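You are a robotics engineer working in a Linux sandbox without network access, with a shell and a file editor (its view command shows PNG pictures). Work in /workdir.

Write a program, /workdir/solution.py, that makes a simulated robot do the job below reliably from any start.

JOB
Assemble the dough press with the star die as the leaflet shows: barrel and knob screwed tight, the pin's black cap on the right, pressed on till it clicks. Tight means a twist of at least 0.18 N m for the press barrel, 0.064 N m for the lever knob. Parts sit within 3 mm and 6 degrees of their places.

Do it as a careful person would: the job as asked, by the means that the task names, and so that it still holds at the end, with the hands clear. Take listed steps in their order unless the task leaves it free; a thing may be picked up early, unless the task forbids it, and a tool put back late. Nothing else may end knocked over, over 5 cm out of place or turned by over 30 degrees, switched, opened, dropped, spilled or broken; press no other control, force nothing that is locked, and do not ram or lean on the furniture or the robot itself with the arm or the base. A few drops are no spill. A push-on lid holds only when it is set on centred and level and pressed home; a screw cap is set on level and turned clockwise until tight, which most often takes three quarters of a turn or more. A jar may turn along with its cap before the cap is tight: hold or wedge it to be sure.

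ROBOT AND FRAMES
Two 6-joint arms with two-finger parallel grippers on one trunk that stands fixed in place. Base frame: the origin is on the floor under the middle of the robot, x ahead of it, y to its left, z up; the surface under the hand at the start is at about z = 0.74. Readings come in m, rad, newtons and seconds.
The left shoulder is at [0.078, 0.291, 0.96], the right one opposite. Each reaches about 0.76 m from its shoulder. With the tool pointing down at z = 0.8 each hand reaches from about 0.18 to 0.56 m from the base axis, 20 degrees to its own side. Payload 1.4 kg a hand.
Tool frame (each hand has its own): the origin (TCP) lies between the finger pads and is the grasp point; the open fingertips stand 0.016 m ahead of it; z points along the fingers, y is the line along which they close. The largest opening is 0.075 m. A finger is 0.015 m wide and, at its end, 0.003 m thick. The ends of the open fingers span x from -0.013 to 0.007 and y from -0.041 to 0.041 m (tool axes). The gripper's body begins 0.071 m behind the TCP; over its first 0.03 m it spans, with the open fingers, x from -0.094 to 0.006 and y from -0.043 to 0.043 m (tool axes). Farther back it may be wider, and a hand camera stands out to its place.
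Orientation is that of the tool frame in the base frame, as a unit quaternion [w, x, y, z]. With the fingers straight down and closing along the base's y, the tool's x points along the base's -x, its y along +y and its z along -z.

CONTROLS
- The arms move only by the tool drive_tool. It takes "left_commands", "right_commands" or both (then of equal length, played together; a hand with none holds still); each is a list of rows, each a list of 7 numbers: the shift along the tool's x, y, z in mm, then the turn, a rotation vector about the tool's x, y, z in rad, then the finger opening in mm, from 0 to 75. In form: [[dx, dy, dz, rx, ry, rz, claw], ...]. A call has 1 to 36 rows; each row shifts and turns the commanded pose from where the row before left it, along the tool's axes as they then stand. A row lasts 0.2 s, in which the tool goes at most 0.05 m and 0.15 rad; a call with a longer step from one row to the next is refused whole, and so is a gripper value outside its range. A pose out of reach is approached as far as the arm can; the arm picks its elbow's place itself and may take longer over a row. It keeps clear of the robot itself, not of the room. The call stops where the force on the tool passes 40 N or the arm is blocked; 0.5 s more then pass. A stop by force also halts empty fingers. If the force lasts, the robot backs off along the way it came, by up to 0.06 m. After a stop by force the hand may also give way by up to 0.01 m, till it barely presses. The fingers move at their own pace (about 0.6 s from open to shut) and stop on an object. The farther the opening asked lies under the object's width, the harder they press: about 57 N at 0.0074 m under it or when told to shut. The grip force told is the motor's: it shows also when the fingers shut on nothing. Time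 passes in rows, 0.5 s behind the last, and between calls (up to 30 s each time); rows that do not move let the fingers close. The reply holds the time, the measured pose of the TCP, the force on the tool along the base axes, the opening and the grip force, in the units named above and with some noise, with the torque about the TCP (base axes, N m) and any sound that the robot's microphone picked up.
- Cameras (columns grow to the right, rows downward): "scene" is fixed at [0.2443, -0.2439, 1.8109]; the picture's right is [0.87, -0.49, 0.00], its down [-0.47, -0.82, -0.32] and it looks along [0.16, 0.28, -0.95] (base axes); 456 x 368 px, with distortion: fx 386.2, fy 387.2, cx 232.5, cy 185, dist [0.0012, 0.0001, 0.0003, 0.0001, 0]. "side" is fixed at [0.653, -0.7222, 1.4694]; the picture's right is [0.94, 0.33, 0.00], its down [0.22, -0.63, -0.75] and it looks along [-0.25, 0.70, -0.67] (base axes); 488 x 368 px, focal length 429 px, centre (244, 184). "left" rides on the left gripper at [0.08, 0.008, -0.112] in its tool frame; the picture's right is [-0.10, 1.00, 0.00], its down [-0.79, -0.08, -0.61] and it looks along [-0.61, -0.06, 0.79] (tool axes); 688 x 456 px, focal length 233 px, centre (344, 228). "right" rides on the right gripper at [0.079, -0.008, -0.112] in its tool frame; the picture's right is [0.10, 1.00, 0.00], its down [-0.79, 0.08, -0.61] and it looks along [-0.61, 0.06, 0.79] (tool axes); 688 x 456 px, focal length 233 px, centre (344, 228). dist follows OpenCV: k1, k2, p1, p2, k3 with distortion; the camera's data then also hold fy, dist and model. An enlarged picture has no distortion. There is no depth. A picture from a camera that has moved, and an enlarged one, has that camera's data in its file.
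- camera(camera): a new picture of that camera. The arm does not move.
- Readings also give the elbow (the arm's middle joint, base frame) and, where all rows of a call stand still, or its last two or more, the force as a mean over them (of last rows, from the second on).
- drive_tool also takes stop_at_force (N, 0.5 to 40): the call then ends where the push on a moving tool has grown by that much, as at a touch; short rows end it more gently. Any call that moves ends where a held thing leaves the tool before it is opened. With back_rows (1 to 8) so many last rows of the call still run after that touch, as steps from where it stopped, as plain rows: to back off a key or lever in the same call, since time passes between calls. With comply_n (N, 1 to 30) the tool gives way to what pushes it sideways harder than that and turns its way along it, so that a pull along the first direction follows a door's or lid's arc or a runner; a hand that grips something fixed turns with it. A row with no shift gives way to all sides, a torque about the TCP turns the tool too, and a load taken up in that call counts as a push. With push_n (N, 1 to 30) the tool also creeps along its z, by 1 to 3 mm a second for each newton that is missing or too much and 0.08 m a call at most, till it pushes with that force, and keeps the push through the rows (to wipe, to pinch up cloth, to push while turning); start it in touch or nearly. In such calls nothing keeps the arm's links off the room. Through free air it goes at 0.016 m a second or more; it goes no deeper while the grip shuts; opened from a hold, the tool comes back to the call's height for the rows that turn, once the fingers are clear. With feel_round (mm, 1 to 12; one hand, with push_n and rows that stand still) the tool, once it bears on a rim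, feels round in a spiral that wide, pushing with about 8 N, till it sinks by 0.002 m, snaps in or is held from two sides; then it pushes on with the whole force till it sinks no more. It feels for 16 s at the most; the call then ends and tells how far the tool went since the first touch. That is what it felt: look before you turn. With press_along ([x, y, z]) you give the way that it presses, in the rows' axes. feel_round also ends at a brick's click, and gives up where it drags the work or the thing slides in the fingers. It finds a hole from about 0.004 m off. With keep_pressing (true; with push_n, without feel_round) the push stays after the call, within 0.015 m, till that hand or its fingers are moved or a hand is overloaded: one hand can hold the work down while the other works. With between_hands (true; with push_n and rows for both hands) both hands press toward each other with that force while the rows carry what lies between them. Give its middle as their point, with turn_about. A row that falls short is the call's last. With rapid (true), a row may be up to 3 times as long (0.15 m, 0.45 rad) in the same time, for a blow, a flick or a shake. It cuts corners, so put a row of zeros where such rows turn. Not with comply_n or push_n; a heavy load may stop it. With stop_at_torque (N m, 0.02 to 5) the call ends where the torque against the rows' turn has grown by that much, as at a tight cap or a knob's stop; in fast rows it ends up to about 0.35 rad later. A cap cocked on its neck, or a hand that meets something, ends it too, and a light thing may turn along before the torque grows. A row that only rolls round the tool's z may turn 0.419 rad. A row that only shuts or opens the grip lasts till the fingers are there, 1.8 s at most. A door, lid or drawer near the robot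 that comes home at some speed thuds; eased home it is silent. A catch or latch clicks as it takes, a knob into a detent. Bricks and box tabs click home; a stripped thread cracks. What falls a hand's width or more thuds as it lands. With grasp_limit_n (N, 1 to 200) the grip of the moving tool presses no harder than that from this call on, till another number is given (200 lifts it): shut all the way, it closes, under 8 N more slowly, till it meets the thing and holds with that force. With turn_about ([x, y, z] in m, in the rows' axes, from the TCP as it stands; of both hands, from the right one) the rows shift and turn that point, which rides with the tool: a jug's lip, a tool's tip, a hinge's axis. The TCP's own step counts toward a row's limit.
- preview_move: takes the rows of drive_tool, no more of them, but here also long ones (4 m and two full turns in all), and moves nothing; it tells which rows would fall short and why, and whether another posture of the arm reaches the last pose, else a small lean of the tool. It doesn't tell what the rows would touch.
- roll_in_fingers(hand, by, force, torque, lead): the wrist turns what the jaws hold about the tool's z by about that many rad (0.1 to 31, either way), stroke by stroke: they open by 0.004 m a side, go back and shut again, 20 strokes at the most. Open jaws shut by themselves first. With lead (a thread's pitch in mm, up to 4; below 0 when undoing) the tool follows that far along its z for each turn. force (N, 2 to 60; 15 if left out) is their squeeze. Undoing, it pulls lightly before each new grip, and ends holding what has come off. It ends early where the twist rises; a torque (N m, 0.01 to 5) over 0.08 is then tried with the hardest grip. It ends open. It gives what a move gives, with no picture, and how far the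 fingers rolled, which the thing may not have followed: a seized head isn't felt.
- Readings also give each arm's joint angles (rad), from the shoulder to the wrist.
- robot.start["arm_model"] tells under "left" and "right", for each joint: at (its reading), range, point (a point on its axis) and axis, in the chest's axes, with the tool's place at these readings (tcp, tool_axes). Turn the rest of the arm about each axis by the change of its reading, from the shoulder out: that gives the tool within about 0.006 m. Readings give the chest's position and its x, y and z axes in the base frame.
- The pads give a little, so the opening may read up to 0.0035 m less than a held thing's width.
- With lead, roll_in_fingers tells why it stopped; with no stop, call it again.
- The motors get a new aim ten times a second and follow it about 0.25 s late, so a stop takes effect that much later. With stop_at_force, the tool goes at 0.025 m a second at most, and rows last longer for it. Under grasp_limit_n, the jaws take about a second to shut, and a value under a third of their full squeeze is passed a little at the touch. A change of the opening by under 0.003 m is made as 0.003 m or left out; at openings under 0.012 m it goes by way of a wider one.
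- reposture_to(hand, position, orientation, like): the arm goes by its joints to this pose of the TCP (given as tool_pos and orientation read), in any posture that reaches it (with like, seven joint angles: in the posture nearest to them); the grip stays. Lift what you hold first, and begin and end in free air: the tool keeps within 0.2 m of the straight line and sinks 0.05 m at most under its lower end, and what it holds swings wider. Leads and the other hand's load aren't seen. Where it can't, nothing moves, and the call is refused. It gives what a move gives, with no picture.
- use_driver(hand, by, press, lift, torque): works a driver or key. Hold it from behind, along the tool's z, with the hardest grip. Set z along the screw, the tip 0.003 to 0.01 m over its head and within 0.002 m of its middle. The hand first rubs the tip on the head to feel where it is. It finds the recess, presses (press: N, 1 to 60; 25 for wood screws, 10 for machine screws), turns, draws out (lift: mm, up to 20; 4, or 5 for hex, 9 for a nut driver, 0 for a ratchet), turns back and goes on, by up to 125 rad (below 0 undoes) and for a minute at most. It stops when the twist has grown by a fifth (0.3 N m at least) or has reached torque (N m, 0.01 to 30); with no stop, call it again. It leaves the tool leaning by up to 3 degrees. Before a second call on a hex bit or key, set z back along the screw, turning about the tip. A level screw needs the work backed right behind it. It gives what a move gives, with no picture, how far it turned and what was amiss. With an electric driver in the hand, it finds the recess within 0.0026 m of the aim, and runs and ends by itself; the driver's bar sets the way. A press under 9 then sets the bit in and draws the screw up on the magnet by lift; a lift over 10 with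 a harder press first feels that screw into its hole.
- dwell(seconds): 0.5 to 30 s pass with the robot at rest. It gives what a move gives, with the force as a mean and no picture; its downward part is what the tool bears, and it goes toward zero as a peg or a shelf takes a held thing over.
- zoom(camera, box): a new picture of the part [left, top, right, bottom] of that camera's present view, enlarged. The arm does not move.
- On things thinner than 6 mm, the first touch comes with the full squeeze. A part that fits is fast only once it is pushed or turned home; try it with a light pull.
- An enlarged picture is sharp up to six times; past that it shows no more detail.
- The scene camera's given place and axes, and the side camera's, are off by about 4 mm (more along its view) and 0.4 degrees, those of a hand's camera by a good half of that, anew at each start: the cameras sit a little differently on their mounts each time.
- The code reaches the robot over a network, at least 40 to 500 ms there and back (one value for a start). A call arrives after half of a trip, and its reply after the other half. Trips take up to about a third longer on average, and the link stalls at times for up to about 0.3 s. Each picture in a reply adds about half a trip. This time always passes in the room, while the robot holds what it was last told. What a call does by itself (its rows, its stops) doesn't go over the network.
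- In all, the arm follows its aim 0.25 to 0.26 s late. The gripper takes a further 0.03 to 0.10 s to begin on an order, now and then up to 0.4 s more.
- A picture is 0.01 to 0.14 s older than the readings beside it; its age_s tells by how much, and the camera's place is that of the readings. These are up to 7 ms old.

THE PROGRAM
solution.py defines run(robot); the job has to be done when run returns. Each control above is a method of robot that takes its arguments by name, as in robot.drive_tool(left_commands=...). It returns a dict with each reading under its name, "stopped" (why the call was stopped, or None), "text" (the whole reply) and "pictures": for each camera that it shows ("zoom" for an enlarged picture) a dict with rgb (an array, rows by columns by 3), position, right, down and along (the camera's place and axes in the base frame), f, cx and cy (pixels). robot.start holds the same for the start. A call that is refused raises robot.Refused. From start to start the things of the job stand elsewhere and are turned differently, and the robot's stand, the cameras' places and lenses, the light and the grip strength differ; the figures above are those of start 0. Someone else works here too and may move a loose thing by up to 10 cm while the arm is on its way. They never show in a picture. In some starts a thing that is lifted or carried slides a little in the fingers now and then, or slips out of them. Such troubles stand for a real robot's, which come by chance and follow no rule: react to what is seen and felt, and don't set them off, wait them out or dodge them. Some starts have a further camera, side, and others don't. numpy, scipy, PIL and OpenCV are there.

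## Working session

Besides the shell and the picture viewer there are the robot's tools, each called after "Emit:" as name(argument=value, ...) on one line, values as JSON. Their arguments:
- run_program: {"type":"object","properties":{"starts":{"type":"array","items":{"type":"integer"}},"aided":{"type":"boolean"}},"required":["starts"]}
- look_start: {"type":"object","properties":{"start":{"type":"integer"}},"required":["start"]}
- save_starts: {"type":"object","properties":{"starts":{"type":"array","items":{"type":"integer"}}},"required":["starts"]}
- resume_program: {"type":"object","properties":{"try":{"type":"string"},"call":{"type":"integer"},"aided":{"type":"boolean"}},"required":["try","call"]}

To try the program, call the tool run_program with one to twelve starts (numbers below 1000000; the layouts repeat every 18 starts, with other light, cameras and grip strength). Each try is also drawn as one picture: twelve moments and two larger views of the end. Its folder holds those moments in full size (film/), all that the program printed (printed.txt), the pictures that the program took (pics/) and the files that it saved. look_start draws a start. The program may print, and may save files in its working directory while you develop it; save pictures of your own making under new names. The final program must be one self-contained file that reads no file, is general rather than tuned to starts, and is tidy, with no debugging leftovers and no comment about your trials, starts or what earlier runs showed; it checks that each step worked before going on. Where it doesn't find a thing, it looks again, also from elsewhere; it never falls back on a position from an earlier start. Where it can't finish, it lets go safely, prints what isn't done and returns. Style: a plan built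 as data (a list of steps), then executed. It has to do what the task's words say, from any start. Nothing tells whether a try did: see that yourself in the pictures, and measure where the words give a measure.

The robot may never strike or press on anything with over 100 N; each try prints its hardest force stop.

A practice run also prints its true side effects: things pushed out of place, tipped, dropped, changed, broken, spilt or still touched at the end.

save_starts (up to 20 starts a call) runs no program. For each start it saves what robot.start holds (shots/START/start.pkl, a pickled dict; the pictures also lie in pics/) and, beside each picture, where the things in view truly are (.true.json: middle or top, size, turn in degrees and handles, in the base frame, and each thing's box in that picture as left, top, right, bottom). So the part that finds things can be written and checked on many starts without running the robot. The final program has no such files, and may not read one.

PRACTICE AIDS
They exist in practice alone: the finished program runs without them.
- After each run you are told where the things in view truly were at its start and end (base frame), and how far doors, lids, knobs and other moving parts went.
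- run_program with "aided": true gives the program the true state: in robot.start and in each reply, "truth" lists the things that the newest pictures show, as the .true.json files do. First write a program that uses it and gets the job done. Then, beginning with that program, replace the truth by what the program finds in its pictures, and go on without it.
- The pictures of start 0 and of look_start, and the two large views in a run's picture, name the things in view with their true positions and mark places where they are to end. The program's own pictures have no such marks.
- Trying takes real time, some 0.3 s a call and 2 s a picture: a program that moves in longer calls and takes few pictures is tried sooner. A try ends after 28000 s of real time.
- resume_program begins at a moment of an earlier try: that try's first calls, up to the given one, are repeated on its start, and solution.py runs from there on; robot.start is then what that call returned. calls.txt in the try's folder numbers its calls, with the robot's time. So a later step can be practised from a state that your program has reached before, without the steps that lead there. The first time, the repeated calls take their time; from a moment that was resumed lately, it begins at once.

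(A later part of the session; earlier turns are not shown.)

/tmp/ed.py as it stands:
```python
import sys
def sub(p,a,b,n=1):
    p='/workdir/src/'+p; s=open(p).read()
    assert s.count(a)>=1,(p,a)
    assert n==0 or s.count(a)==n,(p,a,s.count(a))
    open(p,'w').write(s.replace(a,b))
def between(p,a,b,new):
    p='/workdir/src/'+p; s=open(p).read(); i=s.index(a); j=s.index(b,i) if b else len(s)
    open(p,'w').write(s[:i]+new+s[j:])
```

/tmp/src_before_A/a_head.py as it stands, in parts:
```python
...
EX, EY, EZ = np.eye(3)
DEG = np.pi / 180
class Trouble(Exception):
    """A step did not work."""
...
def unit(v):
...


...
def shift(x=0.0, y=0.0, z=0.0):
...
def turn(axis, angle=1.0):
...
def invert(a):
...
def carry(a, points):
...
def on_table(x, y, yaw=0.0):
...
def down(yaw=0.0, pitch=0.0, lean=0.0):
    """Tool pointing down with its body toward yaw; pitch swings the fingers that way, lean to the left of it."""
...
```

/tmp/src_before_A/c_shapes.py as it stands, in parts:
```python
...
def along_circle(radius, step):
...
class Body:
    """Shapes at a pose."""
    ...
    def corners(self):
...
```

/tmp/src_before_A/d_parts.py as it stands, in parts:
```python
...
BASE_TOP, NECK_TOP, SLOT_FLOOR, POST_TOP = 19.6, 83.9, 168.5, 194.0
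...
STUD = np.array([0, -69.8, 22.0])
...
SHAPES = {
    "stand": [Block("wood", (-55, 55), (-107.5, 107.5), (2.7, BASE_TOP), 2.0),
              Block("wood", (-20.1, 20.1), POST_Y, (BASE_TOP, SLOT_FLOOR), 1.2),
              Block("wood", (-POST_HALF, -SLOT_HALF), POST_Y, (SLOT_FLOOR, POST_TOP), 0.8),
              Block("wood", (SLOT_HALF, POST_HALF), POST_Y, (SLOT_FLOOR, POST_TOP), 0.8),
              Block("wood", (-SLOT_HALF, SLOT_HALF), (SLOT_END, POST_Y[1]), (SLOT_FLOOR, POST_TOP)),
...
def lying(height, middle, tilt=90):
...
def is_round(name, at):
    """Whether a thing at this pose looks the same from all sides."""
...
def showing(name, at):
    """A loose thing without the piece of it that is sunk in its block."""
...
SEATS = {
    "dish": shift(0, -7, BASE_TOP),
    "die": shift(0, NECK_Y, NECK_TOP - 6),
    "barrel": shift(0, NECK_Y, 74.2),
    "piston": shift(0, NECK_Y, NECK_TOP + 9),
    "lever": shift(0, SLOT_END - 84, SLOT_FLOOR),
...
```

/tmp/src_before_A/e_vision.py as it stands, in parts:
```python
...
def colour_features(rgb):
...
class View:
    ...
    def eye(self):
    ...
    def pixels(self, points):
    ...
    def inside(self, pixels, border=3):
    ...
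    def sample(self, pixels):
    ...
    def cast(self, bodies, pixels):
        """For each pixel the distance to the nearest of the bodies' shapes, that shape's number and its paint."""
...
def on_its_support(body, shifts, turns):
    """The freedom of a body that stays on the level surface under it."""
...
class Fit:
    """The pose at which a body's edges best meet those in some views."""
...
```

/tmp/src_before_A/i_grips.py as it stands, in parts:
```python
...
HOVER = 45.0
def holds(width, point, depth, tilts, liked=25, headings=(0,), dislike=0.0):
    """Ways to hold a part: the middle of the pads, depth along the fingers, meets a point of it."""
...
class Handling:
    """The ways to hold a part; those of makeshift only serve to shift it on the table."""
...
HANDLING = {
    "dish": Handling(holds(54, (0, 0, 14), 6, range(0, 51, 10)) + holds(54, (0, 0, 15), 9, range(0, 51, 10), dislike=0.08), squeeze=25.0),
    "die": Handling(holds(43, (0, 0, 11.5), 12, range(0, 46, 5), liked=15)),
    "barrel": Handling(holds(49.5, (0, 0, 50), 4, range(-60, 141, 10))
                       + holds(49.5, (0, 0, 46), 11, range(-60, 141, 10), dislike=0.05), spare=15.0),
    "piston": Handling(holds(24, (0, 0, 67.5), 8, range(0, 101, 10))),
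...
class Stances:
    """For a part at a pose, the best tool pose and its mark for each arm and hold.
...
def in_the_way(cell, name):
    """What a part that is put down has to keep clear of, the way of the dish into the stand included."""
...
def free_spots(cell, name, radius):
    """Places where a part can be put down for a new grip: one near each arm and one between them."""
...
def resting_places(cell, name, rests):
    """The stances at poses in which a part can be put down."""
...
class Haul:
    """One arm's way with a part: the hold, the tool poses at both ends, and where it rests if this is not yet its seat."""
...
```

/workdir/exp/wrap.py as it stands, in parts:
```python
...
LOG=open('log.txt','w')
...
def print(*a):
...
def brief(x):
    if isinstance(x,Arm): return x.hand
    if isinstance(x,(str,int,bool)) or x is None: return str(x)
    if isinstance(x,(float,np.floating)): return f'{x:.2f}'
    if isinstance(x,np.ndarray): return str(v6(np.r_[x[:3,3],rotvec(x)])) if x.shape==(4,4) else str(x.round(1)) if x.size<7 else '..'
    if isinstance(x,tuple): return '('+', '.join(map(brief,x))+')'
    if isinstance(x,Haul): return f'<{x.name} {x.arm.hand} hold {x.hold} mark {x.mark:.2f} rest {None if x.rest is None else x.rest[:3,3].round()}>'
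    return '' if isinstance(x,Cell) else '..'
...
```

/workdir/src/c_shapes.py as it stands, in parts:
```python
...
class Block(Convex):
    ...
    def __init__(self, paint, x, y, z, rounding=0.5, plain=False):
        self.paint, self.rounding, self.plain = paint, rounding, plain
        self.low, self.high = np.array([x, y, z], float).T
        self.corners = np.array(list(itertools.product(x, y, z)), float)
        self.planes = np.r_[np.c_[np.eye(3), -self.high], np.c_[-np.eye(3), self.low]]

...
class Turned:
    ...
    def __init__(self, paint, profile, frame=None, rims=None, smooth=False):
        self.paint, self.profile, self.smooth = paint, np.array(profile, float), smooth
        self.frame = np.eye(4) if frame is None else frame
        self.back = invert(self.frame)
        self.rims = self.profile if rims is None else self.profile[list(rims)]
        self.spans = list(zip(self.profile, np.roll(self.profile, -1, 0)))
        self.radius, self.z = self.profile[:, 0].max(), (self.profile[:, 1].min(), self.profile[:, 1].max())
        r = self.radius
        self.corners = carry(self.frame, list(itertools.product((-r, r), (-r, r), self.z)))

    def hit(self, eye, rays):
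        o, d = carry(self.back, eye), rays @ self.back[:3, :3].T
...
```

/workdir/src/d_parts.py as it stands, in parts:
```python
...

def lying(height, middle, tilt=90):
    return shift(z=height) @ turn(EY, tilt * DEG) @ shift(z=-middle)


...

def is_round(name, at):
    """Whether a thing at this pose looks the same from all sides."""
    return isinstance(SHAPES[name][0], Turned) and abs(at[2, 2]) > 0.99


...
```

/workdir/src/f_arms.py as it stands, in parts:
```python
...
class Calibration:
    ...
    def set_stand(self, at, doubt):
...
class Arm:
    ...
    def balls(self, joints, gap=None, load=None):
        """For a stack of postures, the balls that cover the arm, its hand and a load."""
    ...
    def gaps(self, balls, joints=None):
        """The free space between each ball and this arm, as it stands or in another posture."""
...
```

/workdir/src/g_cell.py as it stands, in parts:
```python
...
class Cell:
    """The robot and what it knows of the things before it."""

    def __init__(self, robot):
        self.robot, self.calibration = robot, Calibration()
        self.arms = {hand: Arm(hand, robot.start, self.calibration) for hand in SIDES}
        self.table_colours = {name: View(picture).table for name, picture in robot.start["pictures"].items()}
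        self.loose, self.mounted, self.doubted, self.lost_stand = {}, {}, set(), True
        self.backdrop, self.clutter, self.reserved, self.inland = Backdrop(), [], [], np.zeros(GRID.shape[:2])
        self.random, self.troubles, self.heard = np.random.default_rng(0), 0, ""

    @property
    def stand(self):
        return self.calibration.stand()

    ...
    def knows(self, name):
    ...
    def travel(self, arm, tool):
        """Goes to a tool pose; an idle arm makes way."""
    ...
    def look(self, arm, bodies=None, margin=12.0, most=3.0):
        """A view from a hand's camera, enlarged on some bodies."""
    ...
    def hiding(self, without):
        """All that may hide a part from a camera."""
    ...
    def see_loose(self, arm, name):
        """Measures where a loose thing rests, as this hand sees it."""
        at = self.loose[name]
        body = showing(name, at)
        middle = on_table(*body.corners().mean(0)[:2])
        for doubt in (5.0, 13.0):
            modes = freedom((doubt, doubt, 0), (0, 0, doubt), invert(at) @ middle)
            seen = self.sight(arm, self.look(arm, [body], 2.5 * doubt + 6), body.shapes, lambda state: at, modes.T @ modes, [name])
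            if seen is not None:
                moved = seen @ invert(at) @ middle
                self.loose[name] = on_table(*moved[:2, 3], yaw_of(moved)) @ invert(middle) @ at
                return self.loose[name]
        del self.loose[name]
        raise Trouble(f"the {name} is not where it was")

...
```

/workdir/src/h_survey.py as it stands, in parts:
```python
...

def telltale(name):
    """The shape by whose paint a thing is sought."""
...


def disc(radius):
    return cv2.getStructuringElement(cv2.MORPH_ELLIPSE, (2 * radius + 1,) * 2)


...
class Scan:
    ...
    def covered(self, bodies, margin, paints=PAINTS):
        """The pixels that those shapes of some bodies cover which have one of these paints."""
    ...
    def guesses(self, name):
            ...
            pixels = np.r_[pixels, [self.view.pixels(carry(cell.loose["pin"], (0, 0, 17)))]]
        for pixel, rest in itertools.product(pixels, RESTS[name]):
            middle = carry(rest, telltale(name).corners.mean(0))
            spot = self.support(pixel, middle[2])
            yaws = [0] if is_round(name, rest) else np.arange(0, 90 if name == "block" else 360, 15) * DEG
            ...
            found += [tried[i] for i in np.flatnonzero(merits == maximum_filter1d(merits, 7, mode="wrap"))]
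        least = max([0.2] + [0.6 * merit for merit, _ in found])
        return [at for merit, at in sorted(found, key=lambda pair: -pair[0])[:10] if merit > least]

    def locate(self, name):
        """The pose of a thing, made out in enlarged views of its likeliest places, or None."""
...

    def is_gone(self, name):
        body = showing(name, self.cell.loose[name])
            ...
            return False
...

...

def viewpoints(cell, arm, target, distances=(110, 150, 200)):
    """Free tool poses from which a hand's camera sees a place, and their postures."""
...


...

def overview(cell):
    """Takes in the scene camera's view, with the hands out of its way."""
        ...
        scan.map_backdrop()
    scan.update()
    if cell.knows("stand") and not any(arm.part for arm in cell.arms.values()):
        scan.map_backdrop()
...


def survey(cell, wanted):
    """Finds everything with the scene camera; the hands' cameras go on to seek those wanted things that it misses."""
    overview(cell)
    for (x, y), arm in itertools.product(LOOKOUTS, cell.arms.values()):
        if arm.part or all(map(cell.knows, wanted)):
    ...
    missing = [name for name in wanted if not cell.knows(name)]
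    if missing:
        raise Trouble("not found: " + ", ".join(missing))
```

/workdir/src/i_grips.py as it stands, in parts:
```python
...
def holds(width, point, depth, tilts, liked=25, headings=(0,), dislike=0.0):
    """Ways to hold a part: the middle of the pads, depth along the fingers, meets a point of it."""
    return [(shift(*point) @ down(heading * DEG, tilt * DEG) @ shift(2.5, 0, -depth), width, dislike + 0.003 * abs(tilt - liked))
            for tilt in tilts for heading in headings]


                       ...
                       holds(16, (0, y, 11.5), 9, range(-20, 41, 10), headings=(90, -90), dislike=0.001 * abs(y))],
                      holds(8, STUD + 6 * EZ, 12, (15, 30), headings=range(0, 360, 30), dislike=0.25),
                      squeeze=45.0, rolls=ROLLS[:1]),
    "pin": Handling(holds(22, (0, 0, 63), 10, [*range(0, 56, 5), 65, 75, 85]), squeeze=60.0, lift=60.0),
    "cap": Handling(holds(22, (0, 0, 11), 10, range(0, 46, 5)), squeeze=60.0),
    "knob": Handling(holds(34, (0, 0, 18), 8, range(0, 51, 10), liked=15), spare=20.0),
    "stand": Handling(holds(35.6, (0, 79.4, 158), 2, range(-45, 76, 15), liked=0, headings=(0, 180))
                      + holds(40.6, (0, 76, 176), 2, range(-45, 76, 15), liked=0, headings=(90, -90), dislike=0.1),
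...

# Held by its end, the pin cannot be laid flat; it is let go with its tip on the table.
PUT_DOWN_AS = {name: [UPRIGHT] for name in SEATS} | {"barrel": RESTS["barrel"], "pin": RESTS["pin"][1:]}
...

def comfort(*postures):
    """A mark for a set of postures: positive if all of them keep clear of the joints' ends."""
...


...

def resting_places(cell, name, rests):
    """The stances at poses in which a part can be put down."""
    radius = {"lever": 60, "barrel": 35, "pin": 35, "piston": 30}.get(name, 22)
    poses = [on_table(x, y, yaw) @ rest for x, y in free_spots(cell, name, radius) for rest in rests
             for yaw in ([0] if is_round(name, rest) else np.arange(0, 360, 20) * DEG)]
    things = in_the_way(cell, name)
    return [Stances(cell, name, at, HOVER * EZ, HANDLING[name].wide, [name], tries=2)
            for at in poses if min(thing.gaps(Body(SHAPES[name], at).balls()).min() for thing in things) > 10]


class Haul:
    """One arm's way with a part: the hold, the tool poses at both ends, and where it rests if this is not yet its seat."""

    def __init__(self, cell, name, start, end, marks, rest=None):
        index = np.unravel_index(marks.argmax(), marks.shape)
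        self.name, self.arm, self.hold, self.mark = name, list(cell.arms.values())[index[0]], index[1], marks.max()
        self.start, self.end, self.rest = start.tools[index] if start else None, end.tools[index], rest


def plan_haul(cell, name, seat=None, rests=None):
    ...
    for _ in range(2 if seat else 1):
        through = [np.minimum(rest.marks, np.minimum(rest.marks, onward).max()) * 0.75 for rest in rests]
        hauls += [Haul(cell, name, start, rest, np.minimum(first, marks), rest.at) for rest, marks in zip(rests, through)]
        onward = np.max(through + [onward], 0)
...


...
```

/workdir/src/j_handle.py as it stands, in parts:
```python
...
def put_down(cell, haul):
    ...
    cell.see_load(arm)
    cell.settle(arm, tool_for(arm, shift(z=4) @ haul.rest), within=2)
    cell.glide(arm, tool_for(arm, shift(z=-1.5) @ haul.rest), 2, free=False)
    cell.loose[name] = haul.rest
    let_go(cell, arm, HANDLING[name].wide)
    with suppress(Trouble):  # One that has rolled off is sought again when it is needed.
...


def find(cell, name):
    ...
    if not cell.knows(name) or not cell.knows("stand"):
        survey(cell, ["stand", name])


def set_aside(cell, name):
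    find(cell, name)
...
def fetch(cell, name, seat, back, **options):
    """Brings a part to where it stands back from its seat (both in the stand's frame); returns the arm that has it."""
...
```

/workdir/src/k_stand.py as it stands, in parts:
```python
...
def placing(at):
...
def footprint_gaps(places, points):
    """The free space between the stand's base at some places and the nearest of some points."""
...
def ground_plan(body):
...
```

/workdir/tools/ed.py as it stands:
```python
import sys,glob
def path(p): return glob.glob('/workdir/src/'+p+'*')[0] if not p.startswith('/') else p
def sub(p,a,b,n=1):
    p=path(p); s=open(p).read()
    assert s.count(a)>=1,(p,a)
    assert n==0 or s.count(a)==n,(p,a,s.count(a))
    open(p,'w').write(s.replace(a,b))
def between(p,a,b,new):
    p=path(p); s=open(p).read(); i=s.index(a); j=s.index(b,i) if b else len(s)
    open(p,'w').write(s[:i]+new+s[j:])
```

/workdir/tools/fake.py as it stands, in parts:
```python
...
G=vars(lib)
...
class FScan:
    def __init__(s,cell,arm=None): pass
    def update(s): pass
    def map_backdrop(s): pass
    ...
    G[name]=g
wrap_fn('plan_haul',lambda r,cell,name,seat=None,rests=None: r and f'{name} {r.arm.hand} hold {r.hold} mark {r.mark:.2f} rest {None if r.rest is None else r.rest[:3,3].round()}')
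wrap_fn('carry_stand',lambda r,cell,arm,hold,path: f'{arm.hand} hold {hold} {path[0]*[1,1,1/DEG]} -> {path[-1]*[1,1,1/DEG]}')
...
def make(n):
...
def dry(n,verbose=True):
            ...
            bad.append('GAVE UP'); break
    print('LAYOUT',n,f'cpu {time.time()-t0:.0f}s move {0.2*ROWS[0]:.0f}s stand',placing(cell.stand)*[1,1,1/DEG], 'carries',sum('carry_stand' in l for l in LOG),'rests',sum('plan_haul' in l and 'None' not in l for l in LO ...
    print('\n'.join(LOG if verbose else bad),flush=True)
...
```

```bash
cd /workdir; cat > /tmp/e2.py <<'E'
import sys; sys.path.insert(0,'/workdir/tools')
from ed import *
# --- rests
between('d_parts','def lying(height','def is_round','''def resting(name, degrees):
    """The pose of a part that is tilted about its y and touches a level surface, with its middle over the origin."""
    tilt = turn(EY, degrees * DEG)
    points = carry(tilt, np.concatenate([shape.section for shape in SHAPES[name]]))
    return shift(-carry(tilt, telltale(name).corners.mean(0))[0], 0, -points[:, 2].min()) @ tilt


def telltale(name):
    """The shape by whose paint a thing is sought."""
    return SHAPES[name][-1 if name == "pin" else 0]


# How the things rest when they are laid out, in the order in which they are sought, and how they may after a fall.
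UPRIGHT, IN_BLOCK = np.eye(4), shift(z=5)
RESTS = {"stand": [UPRIGHT], "pin": [IN_BLOCK, resting("pin", 82.6)], "block": [UPRIGHT], "dish": [UPRIGHT], "die": [UPRIGHT],
         "barrel": [UPRIGHT, resting("barrel", 93)], "piston": [UPRIGHT, resting("piston", 90)], "lever": [UPRIGHT],
         "cap": [UPRIGHT], "knob": [UPRIGHT], "noodle die": [UPRIGHT]}
TOPPLED = {name: [resting(name, tilt) for tilt in tilts] for name, tilts in
           {"barrel": [180], "lever": [90, -90], "cap": [90, 180], "knob": [42, 71, 90, 109, 138, 180]}.items()}


def nearest_rest(name, at):
    return max(RESTS[name] + TOPPLED.get(name, []), key=lambda rest: rest[2, :3] @ at[2, :3])


''')
between('h_survey','def telltale(name):','def disc(','')
sub('c_shapes','''        self.corners = np.array(list(itertools.product(x, y, z)), float)
''','''        self.corners = self.section = np.array(list(itertools.product(x, y, z)), float)
''')
sub('c_shapes','''        self.corners = carry(self.frame, list(itertools.product((-r, r), (-r, r), self.z)))
''','''        self.corners = carry(self.frame, list(itertools.product((-r, r), (-r, r), self.z)))
        self.section = carry(self.frame, [(sign * r, 0, z) for r, z in self.profile for sign in (-1, 1)])
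''')
sub('g_cell','''    """The robot and what it knows of the things before it."""
''','''    """The robot and what it knows of the things before it.

    A familiar thing, once seen, may have toppled when it is found anew; till that is looked into, it is unsure.
    Mirages are places where a closer look did not bear a finding out.
    """
''')
sub('g_cell','''        self.backdrop, self.clutter,''','''        self.familiar, self.unsure, self.mirages = set(), set(), []
        self.backdrop, self.clutter,''')
sub('g_cell','''        del self.loose[name]
        raise Trouble(f"the {name} is not where it was")''','''        self.mirages.append((name, self.loose.pop(name)))
        raise Trouble(f"the {name} is not where it was")''')
sub('h_survey','itertools.product(pixels, RESTS[name]):','itertools.product(pixels, RESTS[name] + TOPPLED.get(name, []) * (name in cell.familiar)):')
sub('h_survey','''        least = max([0.2] + [0.6 * merit for merit, _ in found])
        return [at for merit, at in sorted(found, key=lambda pair: -pair[0])[:10] if merit > least]
''','''        mirages = [at for seen, at in cell.mirages if seen == name and not self.arm]
        found = [(merit, at) for merit, at in found if not any(is_near(name, at, mirage) for mirage in mirages)]
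        least = max([0.2] + [0.6 * merit for merit, _ in found])
        return [at for merit, at in sorted(found, key=lambda pair: -pair[0])[:14] if merit > least]
''')
between('h_survey','    def is_gone(self, name):','def viewpoints(','''    def presence(self, name):
        """From 0 to 1: how well a loose thing still shows in its place; 1 if that place is hidden."""
        body = showing(name, self.cell.loose[name])
        if not self.view.inside(self.view.pixels(body.corners().mean(0))) or not self.open[self.covered([body], 0)].all():
            return 1.0
        cover, shown = self.view.cover(body, self.cell.bodies([name]))
        return cover if shown > 0.6 else 1.0

    def update(self, wary=False):
        """Seeks whatever is unknown or has left its place; if wary, also what may have shifted."""
        cell = self.cell
        for name, presence in [(name, self.presence(name)) for name in cell.loose]:
            if presence < 0.2:
                del cell.loose[name]
            elif wary and presence < 0.7 and (at := self.locate(name)) is not None and not is_near(name, at, cell.loose[name]):
                cell.loose[name] = at
                cell.unsure.add(name)
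        for name in RESTS:
            at = None if cell.knows(name) or (cell.lost_stand and name != "stand") else self.locate(name)
            if at is not None and name == "stand":
                cell.calibration.set_stand(at, 5.0 if self.arm or cell.calibration.learned else 1.0)
                cell.lost_stand = False
            elif at is not None:
                cell.loose[name] = at
                (cell.unsure if name in cell.familiar else cell.familiar).add(name)


def middle_of(name, at):
    return carry(at, telltale(name).corners.mean(0))


def is_near(name, a, b):
    return np.linalg.norm(middle_of(name, a) - middle_of(name, b)) < 14


''')
sub('h_survey','''            middle = carry(rest, telltale(name).corners.mean(0))
''','''            middle = middle_of(name, rest)
''')
sub('h_survey','def overview(cell):','def overview(cell, wary=False):')
sub('h_survey','''    scan.update()
    if cell.knows("stand") and''','''    scan.update(wary)
    if cell.knows("stand") and''')
sub('h_survey','''that it misses."""
    overview(cell)
''','''that it misses."""
    overview(cell, wary=True)
''')
sub('h_survey','''    if missing:
        raise Trouble("not found: " + ", ".join(missing))
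''','''    if missing:
        cell.mirages.clear()
        raise Trouble("not found: " + ", ".join(missing))


def hole_evidence(view, at, others):
    """Positive if a view shows a dark hole in the middle of a part's foot, negative if it should but does not."""
    facing = at[:3, 2] @ unit(at[:3, 3] - view.eye)
    hole, rim = (view.pixels(carry(at, np.concatenate([along_circle(r, 1.0)[0] for r in radii]))) for radii in ((1.5, 2.7), (7,)))
    if facing < 0.2 or not view.inside(rim).all() or view.cast(others, hole)[0].min() < np.linalg.norm(at[:3, 3] - view.eye):
        return 0.0
    inner, outer = (colour_features(view.sample(pixels[None])[0])[:, 2] for pixels in (hole, rim))
    return (np.clip((np.percentile(outer, 30) - inner.mean()) / 0.2, 0, 2) - 0.7) * min(2 * facing, 1)


def rate_poses(cell, view, name, poses, likeliest):
    """Marks for the poses that a loose part may have; the view's own offset is found with the likeliest."""
    body, others = Body(SHAPES[name], likeliest), cell.hiding([name])
    offset = shift(*middle_of(name, Fit([view], body, on_its_support(body, 6.0, 2.0), others).at) - middle_of(name, likeliest))
    bodies = [Body(SHAPES[name], offset @ at) for at in poses]
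    fits = [Fit([view], body, on_its_support(body, 3.0, 4.0), others, search=False) for body in bodies]
    return np.array([fit.support + 0.3 * (name in ("cap", "knob") and hole_evidence(view, fit.at, others)) for fit in fits])


def examine(cell, name):
    """Makes out from several sides how a part lies that may have toppled."""
    found, rests = cell.loose[name], RESTS[name] + TOPPLED[name]
    spot, middle = found @ invert(nearest_rest(name, found)), middle_of(name, found)
    turnings = 30 if name in ("cap", "knob") else 2
    poses = [spot @ turn(EZ, 2 * np.pi * i / turnings) @ rest for rest in rests for i in range(1 if is_round(name, rest) else turnings)]
    marks, sights = 0.1 * (np.arange(len(poses)) == 0), [EZ]
    for _ in range(4):
        choices = [(arm, tool) for arm in cell.arms.values() if not arm.part for tool in viewpoints(cell, arm, middle, (70, 110))[0]]
        if not choices:
            raise Trouble(f"no way to look at the {name}")
        ways = unit([(tool @ arm.mount)[:3, 3] - middle for arm, tool in choices])
        index = np.argmax(cdist(ways, sights).min(1) + np.abs(ways @ found[:3, 2]) + cell.random.normal(0, 0.03, len(ways)))
        cell.travel(*choices[index])
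        sights.append(ways[index])
        marks = marks + rate_poses(cell, cell.look(choices[index][0], [Body(SHAPES[name], found)], 25), name, poses, found)
        found = poses[marks.argmax()]
    cell.loose[name] = found
    if found[2, 2] > 0.99:
        cell.unsure.discard(name)
''')
# --- holds
sub('i_grips','''                      holds(8, STUD + 6 * EZ, 12, (15, 30), headings=range(0, 360, 30), dislike=0.25),
''','''                      holds(8, STUD + 6 * EZ, 12, (15, 30), headings=range(0, 360, 30), dislike=0.25)
                      + holds(8, STUD + 8.5 * EZ, 12, (50, 55, 60, 75, 90), headings=(0, 180), dislike=0.1),
''')
sub('i_grips','''    "cap": Handling(holds(22, (0, 0, 11), 10, range(0, 46, 5)), squeeze=60.0),
    "knob": Handling(holds(34, (0, 0, 18), 8, range(0, 51, 10), liked=15), spare=20.0),
''','''    "cap": Handling(holds(22, (0, 0, 11), 10, range(0, 46, 5)) + holds(22, (0, 0, 10), 12, range(60, 91, 10)),
                    holds(22, (0, 0, 9), 12, [*range(100, 151, 10), *range(-150, -49, 20)], liked=None), squeeze=60.0),
    "knob": Handling(holds(34, (0, 0, 18), 8, range(0, 61, 10), liked=15),
                     holds(34, (0, 0, 17), 9, range(70, 351, 10), liked=None), spare=20.0),
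''')
sub('i_grips','''    return [(shift(*point) @ down(heading * DEG, tilt * DEG) @ shift(2.5, 0, -depth), width, dislike + 0.003 * abs(tilt - liked))
            for tilt in tilts for heading in headings]''','''    return [(shift(*point) @ down(heading * DEG, tilt * DEG) @ shift(2.5, 0, -depth), width,
             dislike + (0.15 if liked is None else 0.003 * abs(tilt - liked))) for tilt in tilts for heading in headings]''')
between('i_grips','# Held by its end, the pin','def comfort','''# How the parts are let go on the table, the surest way first. Those that lean then drop into the nearest rest.
PUT_DOWN_AS = {name: [UPRIGHT] for name in SEATS} | {
    "barrel": RESTS["barrel"], "pin": RESTS["pin"][1:], "cap": [resting("cap", tilt) for tilt in (0, 90, 110)],
    "knob": [resting("knob", tilt) for tilt in (0, 15, 90, 42)]}
PROPPED = {"pin": [resting("pin", 60)]}


''')
sub('i_grips','''        through = [np.minimum(rest.marks, np.minimum(rest.marks, onward).max()) * 0.75 for rest in rests]
''','''        through = [np.minimum(rest.marks, np.minimum(rest.onward, onward).max()) * rest.trust for rest in rests]
''')
between('i_grips','def resting_places(','class Haul','''def resting_places(cell, name, rests):
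    """The stances at poses in which a part can be put down, each with the marks for taking it up again there."""
    radius = {"lever": 60, "barrel": 35, "pin": 35, "piston": 30}.get(name, 22)
    things, places = in_the_way(cell, name), []
    for (x, y), rest in itertools.product(free_spots(cell, name, radius), rests):
        settled = nearest_rest(name, rest)
        for yaw in [0] if is_round(name, rest) else np.arange(0, 360, 30 if name in ("cap", "knob") else 20) * DEG:
            spot = on_table(x, y, yaw)
            if min(thing.gaps(Body(SHAPES[name], spot @ rest).balls()).min() for thing in things) > 10:
                stances = [Stances(cell, name, spot @ at, HOVER * EZ, HANDLING[name].wide, [name], tries=2)
                           for at in ([rest] if np.allclose(rest, settled) else [rest, settled])]
                place = stances[0]
                place.settled, place.onward = spot @ settled, stances[-1].marks
                place.trust = 0.75 if name == "barrel" or rest is rests[0] else 0.6
                places.append(place)
    return places


''')
sub('i_grips','Haul(cell, name, start, rest, np.minimum(first, marks), rest.at)','Haul(cell, name, start, rest, np.minimum(first, marks), rest)')
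sub('j_handle','''shift(z=4) @ haul.rest), within=2)''','''shift(z=4) @ haul.rest.at), within=2)''')
sub('j_handle','''shift(z=-1.5) @ haul.rest), 2, free=False)
    cell.loose[name] = haul.rest
''','''shift(z=-1.5) @ haul.rest.at), 2, free=False)
    cell.loose[name] = haul.rest.settled
''')
sub('j_handle','''        survey(cell, ["stand", name])
''','''        survey(cell, ["stand", name])
    if name in cell.unsure and name in TOPPLED and name in cell.loose:
        examine(cell, name)
''')
E
python3 /tmp/e2.py; sed -i 's/x.rest\[:3,3\].round()/(x.rest.at[:3,3].round(),round(np.degrees(np.arccos(x.rest.at[2,2]))))/' exp/wrap.py; sed -i 's/r.rest\[:3,3\].round()/(r.rest.at[:3,3].round(),round(np.degrees(np.arccos(r.rest.at[2,2]))))/; s/def update(s): pass/def update(s,wary=False): pass/' tools/fake.py; cat tools/lib.py tools/py
cat > tools/t22.py <<'E'
from fake import *
G['examine']=lambda cell,name: None
import collections
rng=np.random.default_rng(int(sys.argv[2])); name=sys.argv[1]
order=['dish','die','barrel','piston','lever','pin','cap','knob']
FETCH={'dish':lambda c:fetch(c,'dish',shift(0,-68,BASE_TOP),35*EZ),'die':lambda c:fetch(c,'die',SEATS['die'],31*EZ),'barrel':lambda c:fetch(c,'barrel',SEATS['barrel']@shift(z=6.8),32*EZ),
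 'piston':lambda c:fetch(c,'piston',SEATS['piston'],69*EZ),'lever':lambda c:fetch(c,'lever',SEATS['lever']@shift(y=-4),45*EZ),'pin':lambda c:fetch(c,'pin',shift(-3)@SEATS['pin'],-66*EX,hand='left'),
 'cap':lambda c:fetch(c,'cap',shift(3)@SEATS['cap'],28*EX,hand='right'),'knob':lambda c:fetch(c,'knob',SEATS['knob']@shift(z=4),30*EZ,sweep=8)}
rests=(RESTS[name]+TOPPLED.get(name,[]))[1:]
for k in range(int(sys.argv[3])):
    cell=make(int(rng.integers(18))); cell.calibration.set_stand(on_table(470,45,-105*DEG),1)
    for n in order[:order.index(name)]: del cell.loose[n]; cell.mounted[n]=SEATS[n]
    for n in list(cell.loose):
        if footprint_gaps(placing(cell.stand),ground_plan(Body(SHAPES[n],cell.loose[n])))<10: del cell.loose[n]
    cell.loose.pop(name,None); rest=rests[k%len(rests)]
    while True:
        at=on_table(rng.uniform(280,600),rng.uniform(-300,300),rng.uniform(0,7))@rest
        if min(t.gaps(Body(SHAPES[name],at).balls()).min() for t in cell.bodies()+cell.clutter+[cell.backdrop])>8: break
    cell.loose[name]=at; LOG.clear(); t0=time.time()
    try: FETCH[name](cell); r='ok'
    except Trouble as e: r=str(e)
    print(round(np.degrees(np.arccos(rest[2,2]))),at[:2,3].round(),at[:2,2].round(1),r,f'{time.time()-t0:.0f}s',' | '.join(' '.join(l.split()[2:-1]).replace('array','').replace('rest','') for l in LOG if 'plan_haul' in l),flush=True)
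E
(tools/py t22.py cap 0 10 > /tmp/o1 2>&1 & tools/py t22.py knob 0 12 > /tmp/o2 2>&1; wait; cat /tmp/o1 /tmp/o2)
```

```text
import glob
for _p in sorted(glob.glob('/workdir/src/?_*.py')):
    exec(compile(open(_p).read(),_p,'exec'),globals())
np.set_printoptions(precision=2,suppress=True,linewidth=170)
#!/bin/bash
cd /workdir/tools; OMP_NUM_THREADS=1 PYTHONPATH=$PYTHONPATH:/workdir/tools exec python3 "$@"
Traceback (most recent call last):
  File "/workdir/tools/t22.py", line 20, in <module>
    try: FETCH[name](cell); r='ok'
         ~~~~~~~~~~~^^^^^^
  File "/workdir/tools/t22.py", line 8, in <lambda>
    'cap':lambda c:fetch(c,'cap',shift(3)@SEATS['cap'],28*EX,hand='right'),'knob':lambda c:fetch(c,'knob',SEATS['knob']@shift(z=4),30*EZ,sweep=8)}
                   ~~~~~^^^^^^^^^^^^^^^^^^^^^^^^^^^^^^^^^^^^^^^^^^^^^^^^^^
  File "/workdir/src/j_handle.py", line 133, in fetch
    pick(cell, haul)
    ~~~~^^^^^^^^^^^^
  File "/workdir/src/j_handle.py", line 66, in pick
    approach(cell, arm, backed(haul.start, handling.lift * EZ))
    ~~~~~~~~^^^^^^^^^^^^^^^^^^^^^^^^^^^^^^^^^^^^^^^^^^^^^^^^^^^
  File "/workdir/src/j_handle.py", line 7, in approach
    cell.travel(arm, tool)
    ~~~~~~~~~~~^^^^^^^^^^^
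  File "/workdir/src/g_cell.py", line 191, in travel
    self.go(arm, goal)
    ~~~~~~~^^^^^^^^^^^
  File "/workdir/src/g_cell.py", line 160, in go
    self.realign(arm)
    ~~~~~~~~~~~~^^^^^
  File "/workdir/src/g_cell.py", line 86, in realign
    self.take_in(self.robot.reposture_to(hand=arm.hand, position=(tool[:3, 3] / 1000).tolist(), like=list(arm.readings),
                 ^^^^^^^^^^^^^^^^^^^^^^^
AttributeError: 'Robot' object has no attribute 'reposture_to'
Traceback (most recent call last):
  File "/workdir/tools/t22.py", line 20, in <module>
    try: FETCH[name](cell); r='ok'
         ~~~~~~~~~~~^^^^^^
  File "/workdir/tools/t22.py", line 8, in <lambda>
    'cap':lambda c:fetch(c,'cap',shift(3)@SEATS['cap'],28*EX,hand='right'),'knob':lambda c:fetch(c,'knob',SEATS['knob']@shift(z=4),30*EZ,sweep=8)}
                                                                                           ~~~~~^^^^^^^^^^^^^^^^^^^^^^^^^^^^^^^^^^^^^^^^^^^^^^^^^
  File "/workdir/src/j_handle.py", line 133, in fetch
    pick(cell, haul)
    ~~~~^^^^^^^^^^^^
  File "/workdir/src/j_handle.py", line 66, in pick
    approach(cell, arm, backed(haul.start, handling.lift * EZ))
    ~~~~~~~~^^^^^^^^^^^^^^^^^^^^^^^^^^^^^^^^^^^^^^^^^^^^^^^^^^^
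  File "/workdir/src/j_handle.py", line 7, in approach
    cell.travel(arm, tool)
    ~~~~~~~~~~~^^^^^^^^^^^
  File "/workdir/src/g_cell.py", line 191, in travel
    self.go(arm, goal)
    ~~~~~~~^^^^^^^^^^^
  File "/workdir/src/g_cell.py", line 160, in go
    self.realign(arm)
    ~~~~~~~~~~~~^^^^^
  File "/workdir/src/g_cell.py", line 86, in realign
    self.take_in(self.robot.reposture_to(hand=arm.hand, position=(tool[:3, 3] / 1000).tolist(), like=list(arm.readings),
                 ^^^^^^^^^^^^^^^^^^^^^^^
AttributeError: 'Robot' object has no attribute 'reposture_to'
```

```bash
cd /workdir; ls; wc -l src/*; ls tools exp runs | head -200
```

```text
exp
pics
runs
shots
solution.py
src
start0
tools
view
   116 src/a_head.py
    52 src/b_kin.py
   173 src/c_shapes.py
   142 src/d_parts.py
   258 src/e_vision.py
   210 src/f_arms.py
   288 src/g_cell.py
   281 src/h_survey.py
   201 src/i_grips.py
   152 src/j_handle.py
   204 src/k_stand.py
   463 src/l_steps.py
    93 src/m_plan.py
  2633 total
exp:
base.py
calib.py
dev.py
drop.py
e1.py
e10.py
e11.py
e12.py
e13.py
e2.py
e3.py
e4.py
e5.py
e6.py
e7.py
e8.py
e9.py
steps.py
wrap.py

runs:
002_start0
003_start0
003_start1
003_start6
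004_start0
005_start0
005_start11
005_start5
006_start13
006_start4
007_start0
008_start0
009_start0
010_start0
011_start0
011_start7
012_start0
013_start7
014_start7
015_start5
015_start7
016_start4
017_start13
017_start14
018_start5
018_start7
019_start7
020_start7
021_start7
022_start7
023_start7
024_start7
025_start7
026_start7
027_start18
027_start19
027_start20
027_start21
027_start22
027_start23
027_start24
027_start25
027_start26
028_start27
028_start28
028_start29
028_start30
028_start31
028_start32
028_start33
028_start34
028_start35
029_start1
029_start2
029_start6
029_start7
030_start0
030_start2
030_start5
030_start7
031_start1
031_start3
031_start6
031_start8
032_start10
032_start11
032_start8
032_start9
033_start0
033_start11
033_start2
033_start5
033_start7
033_start9
034_start0

tools:
am.py
bp.py
build.py
cp.py
dev.sh
dims.pkl
dr.py
ed.py
err.pkl
fake.py
fv.py
lay.py
lay2.py
lg.sh
lib.py
m1.py
m2.py
m3.py
m4.py
m5.py
m6.py
m7.py
mont.py
ortho.py
py
r1.py
r2.py
raw.py
refit.py
rf.py
t1.py
t10.py
t11.py
t12.py
t13.py
t14.py
t15.py
t16.py
t17.py
t18.py
t19.py
t2.py
t20.py
t21.py
t22.py
t3.py
t4.py
t5.py
t6.py
t7.py
t8.py
t9.py
top.py
```

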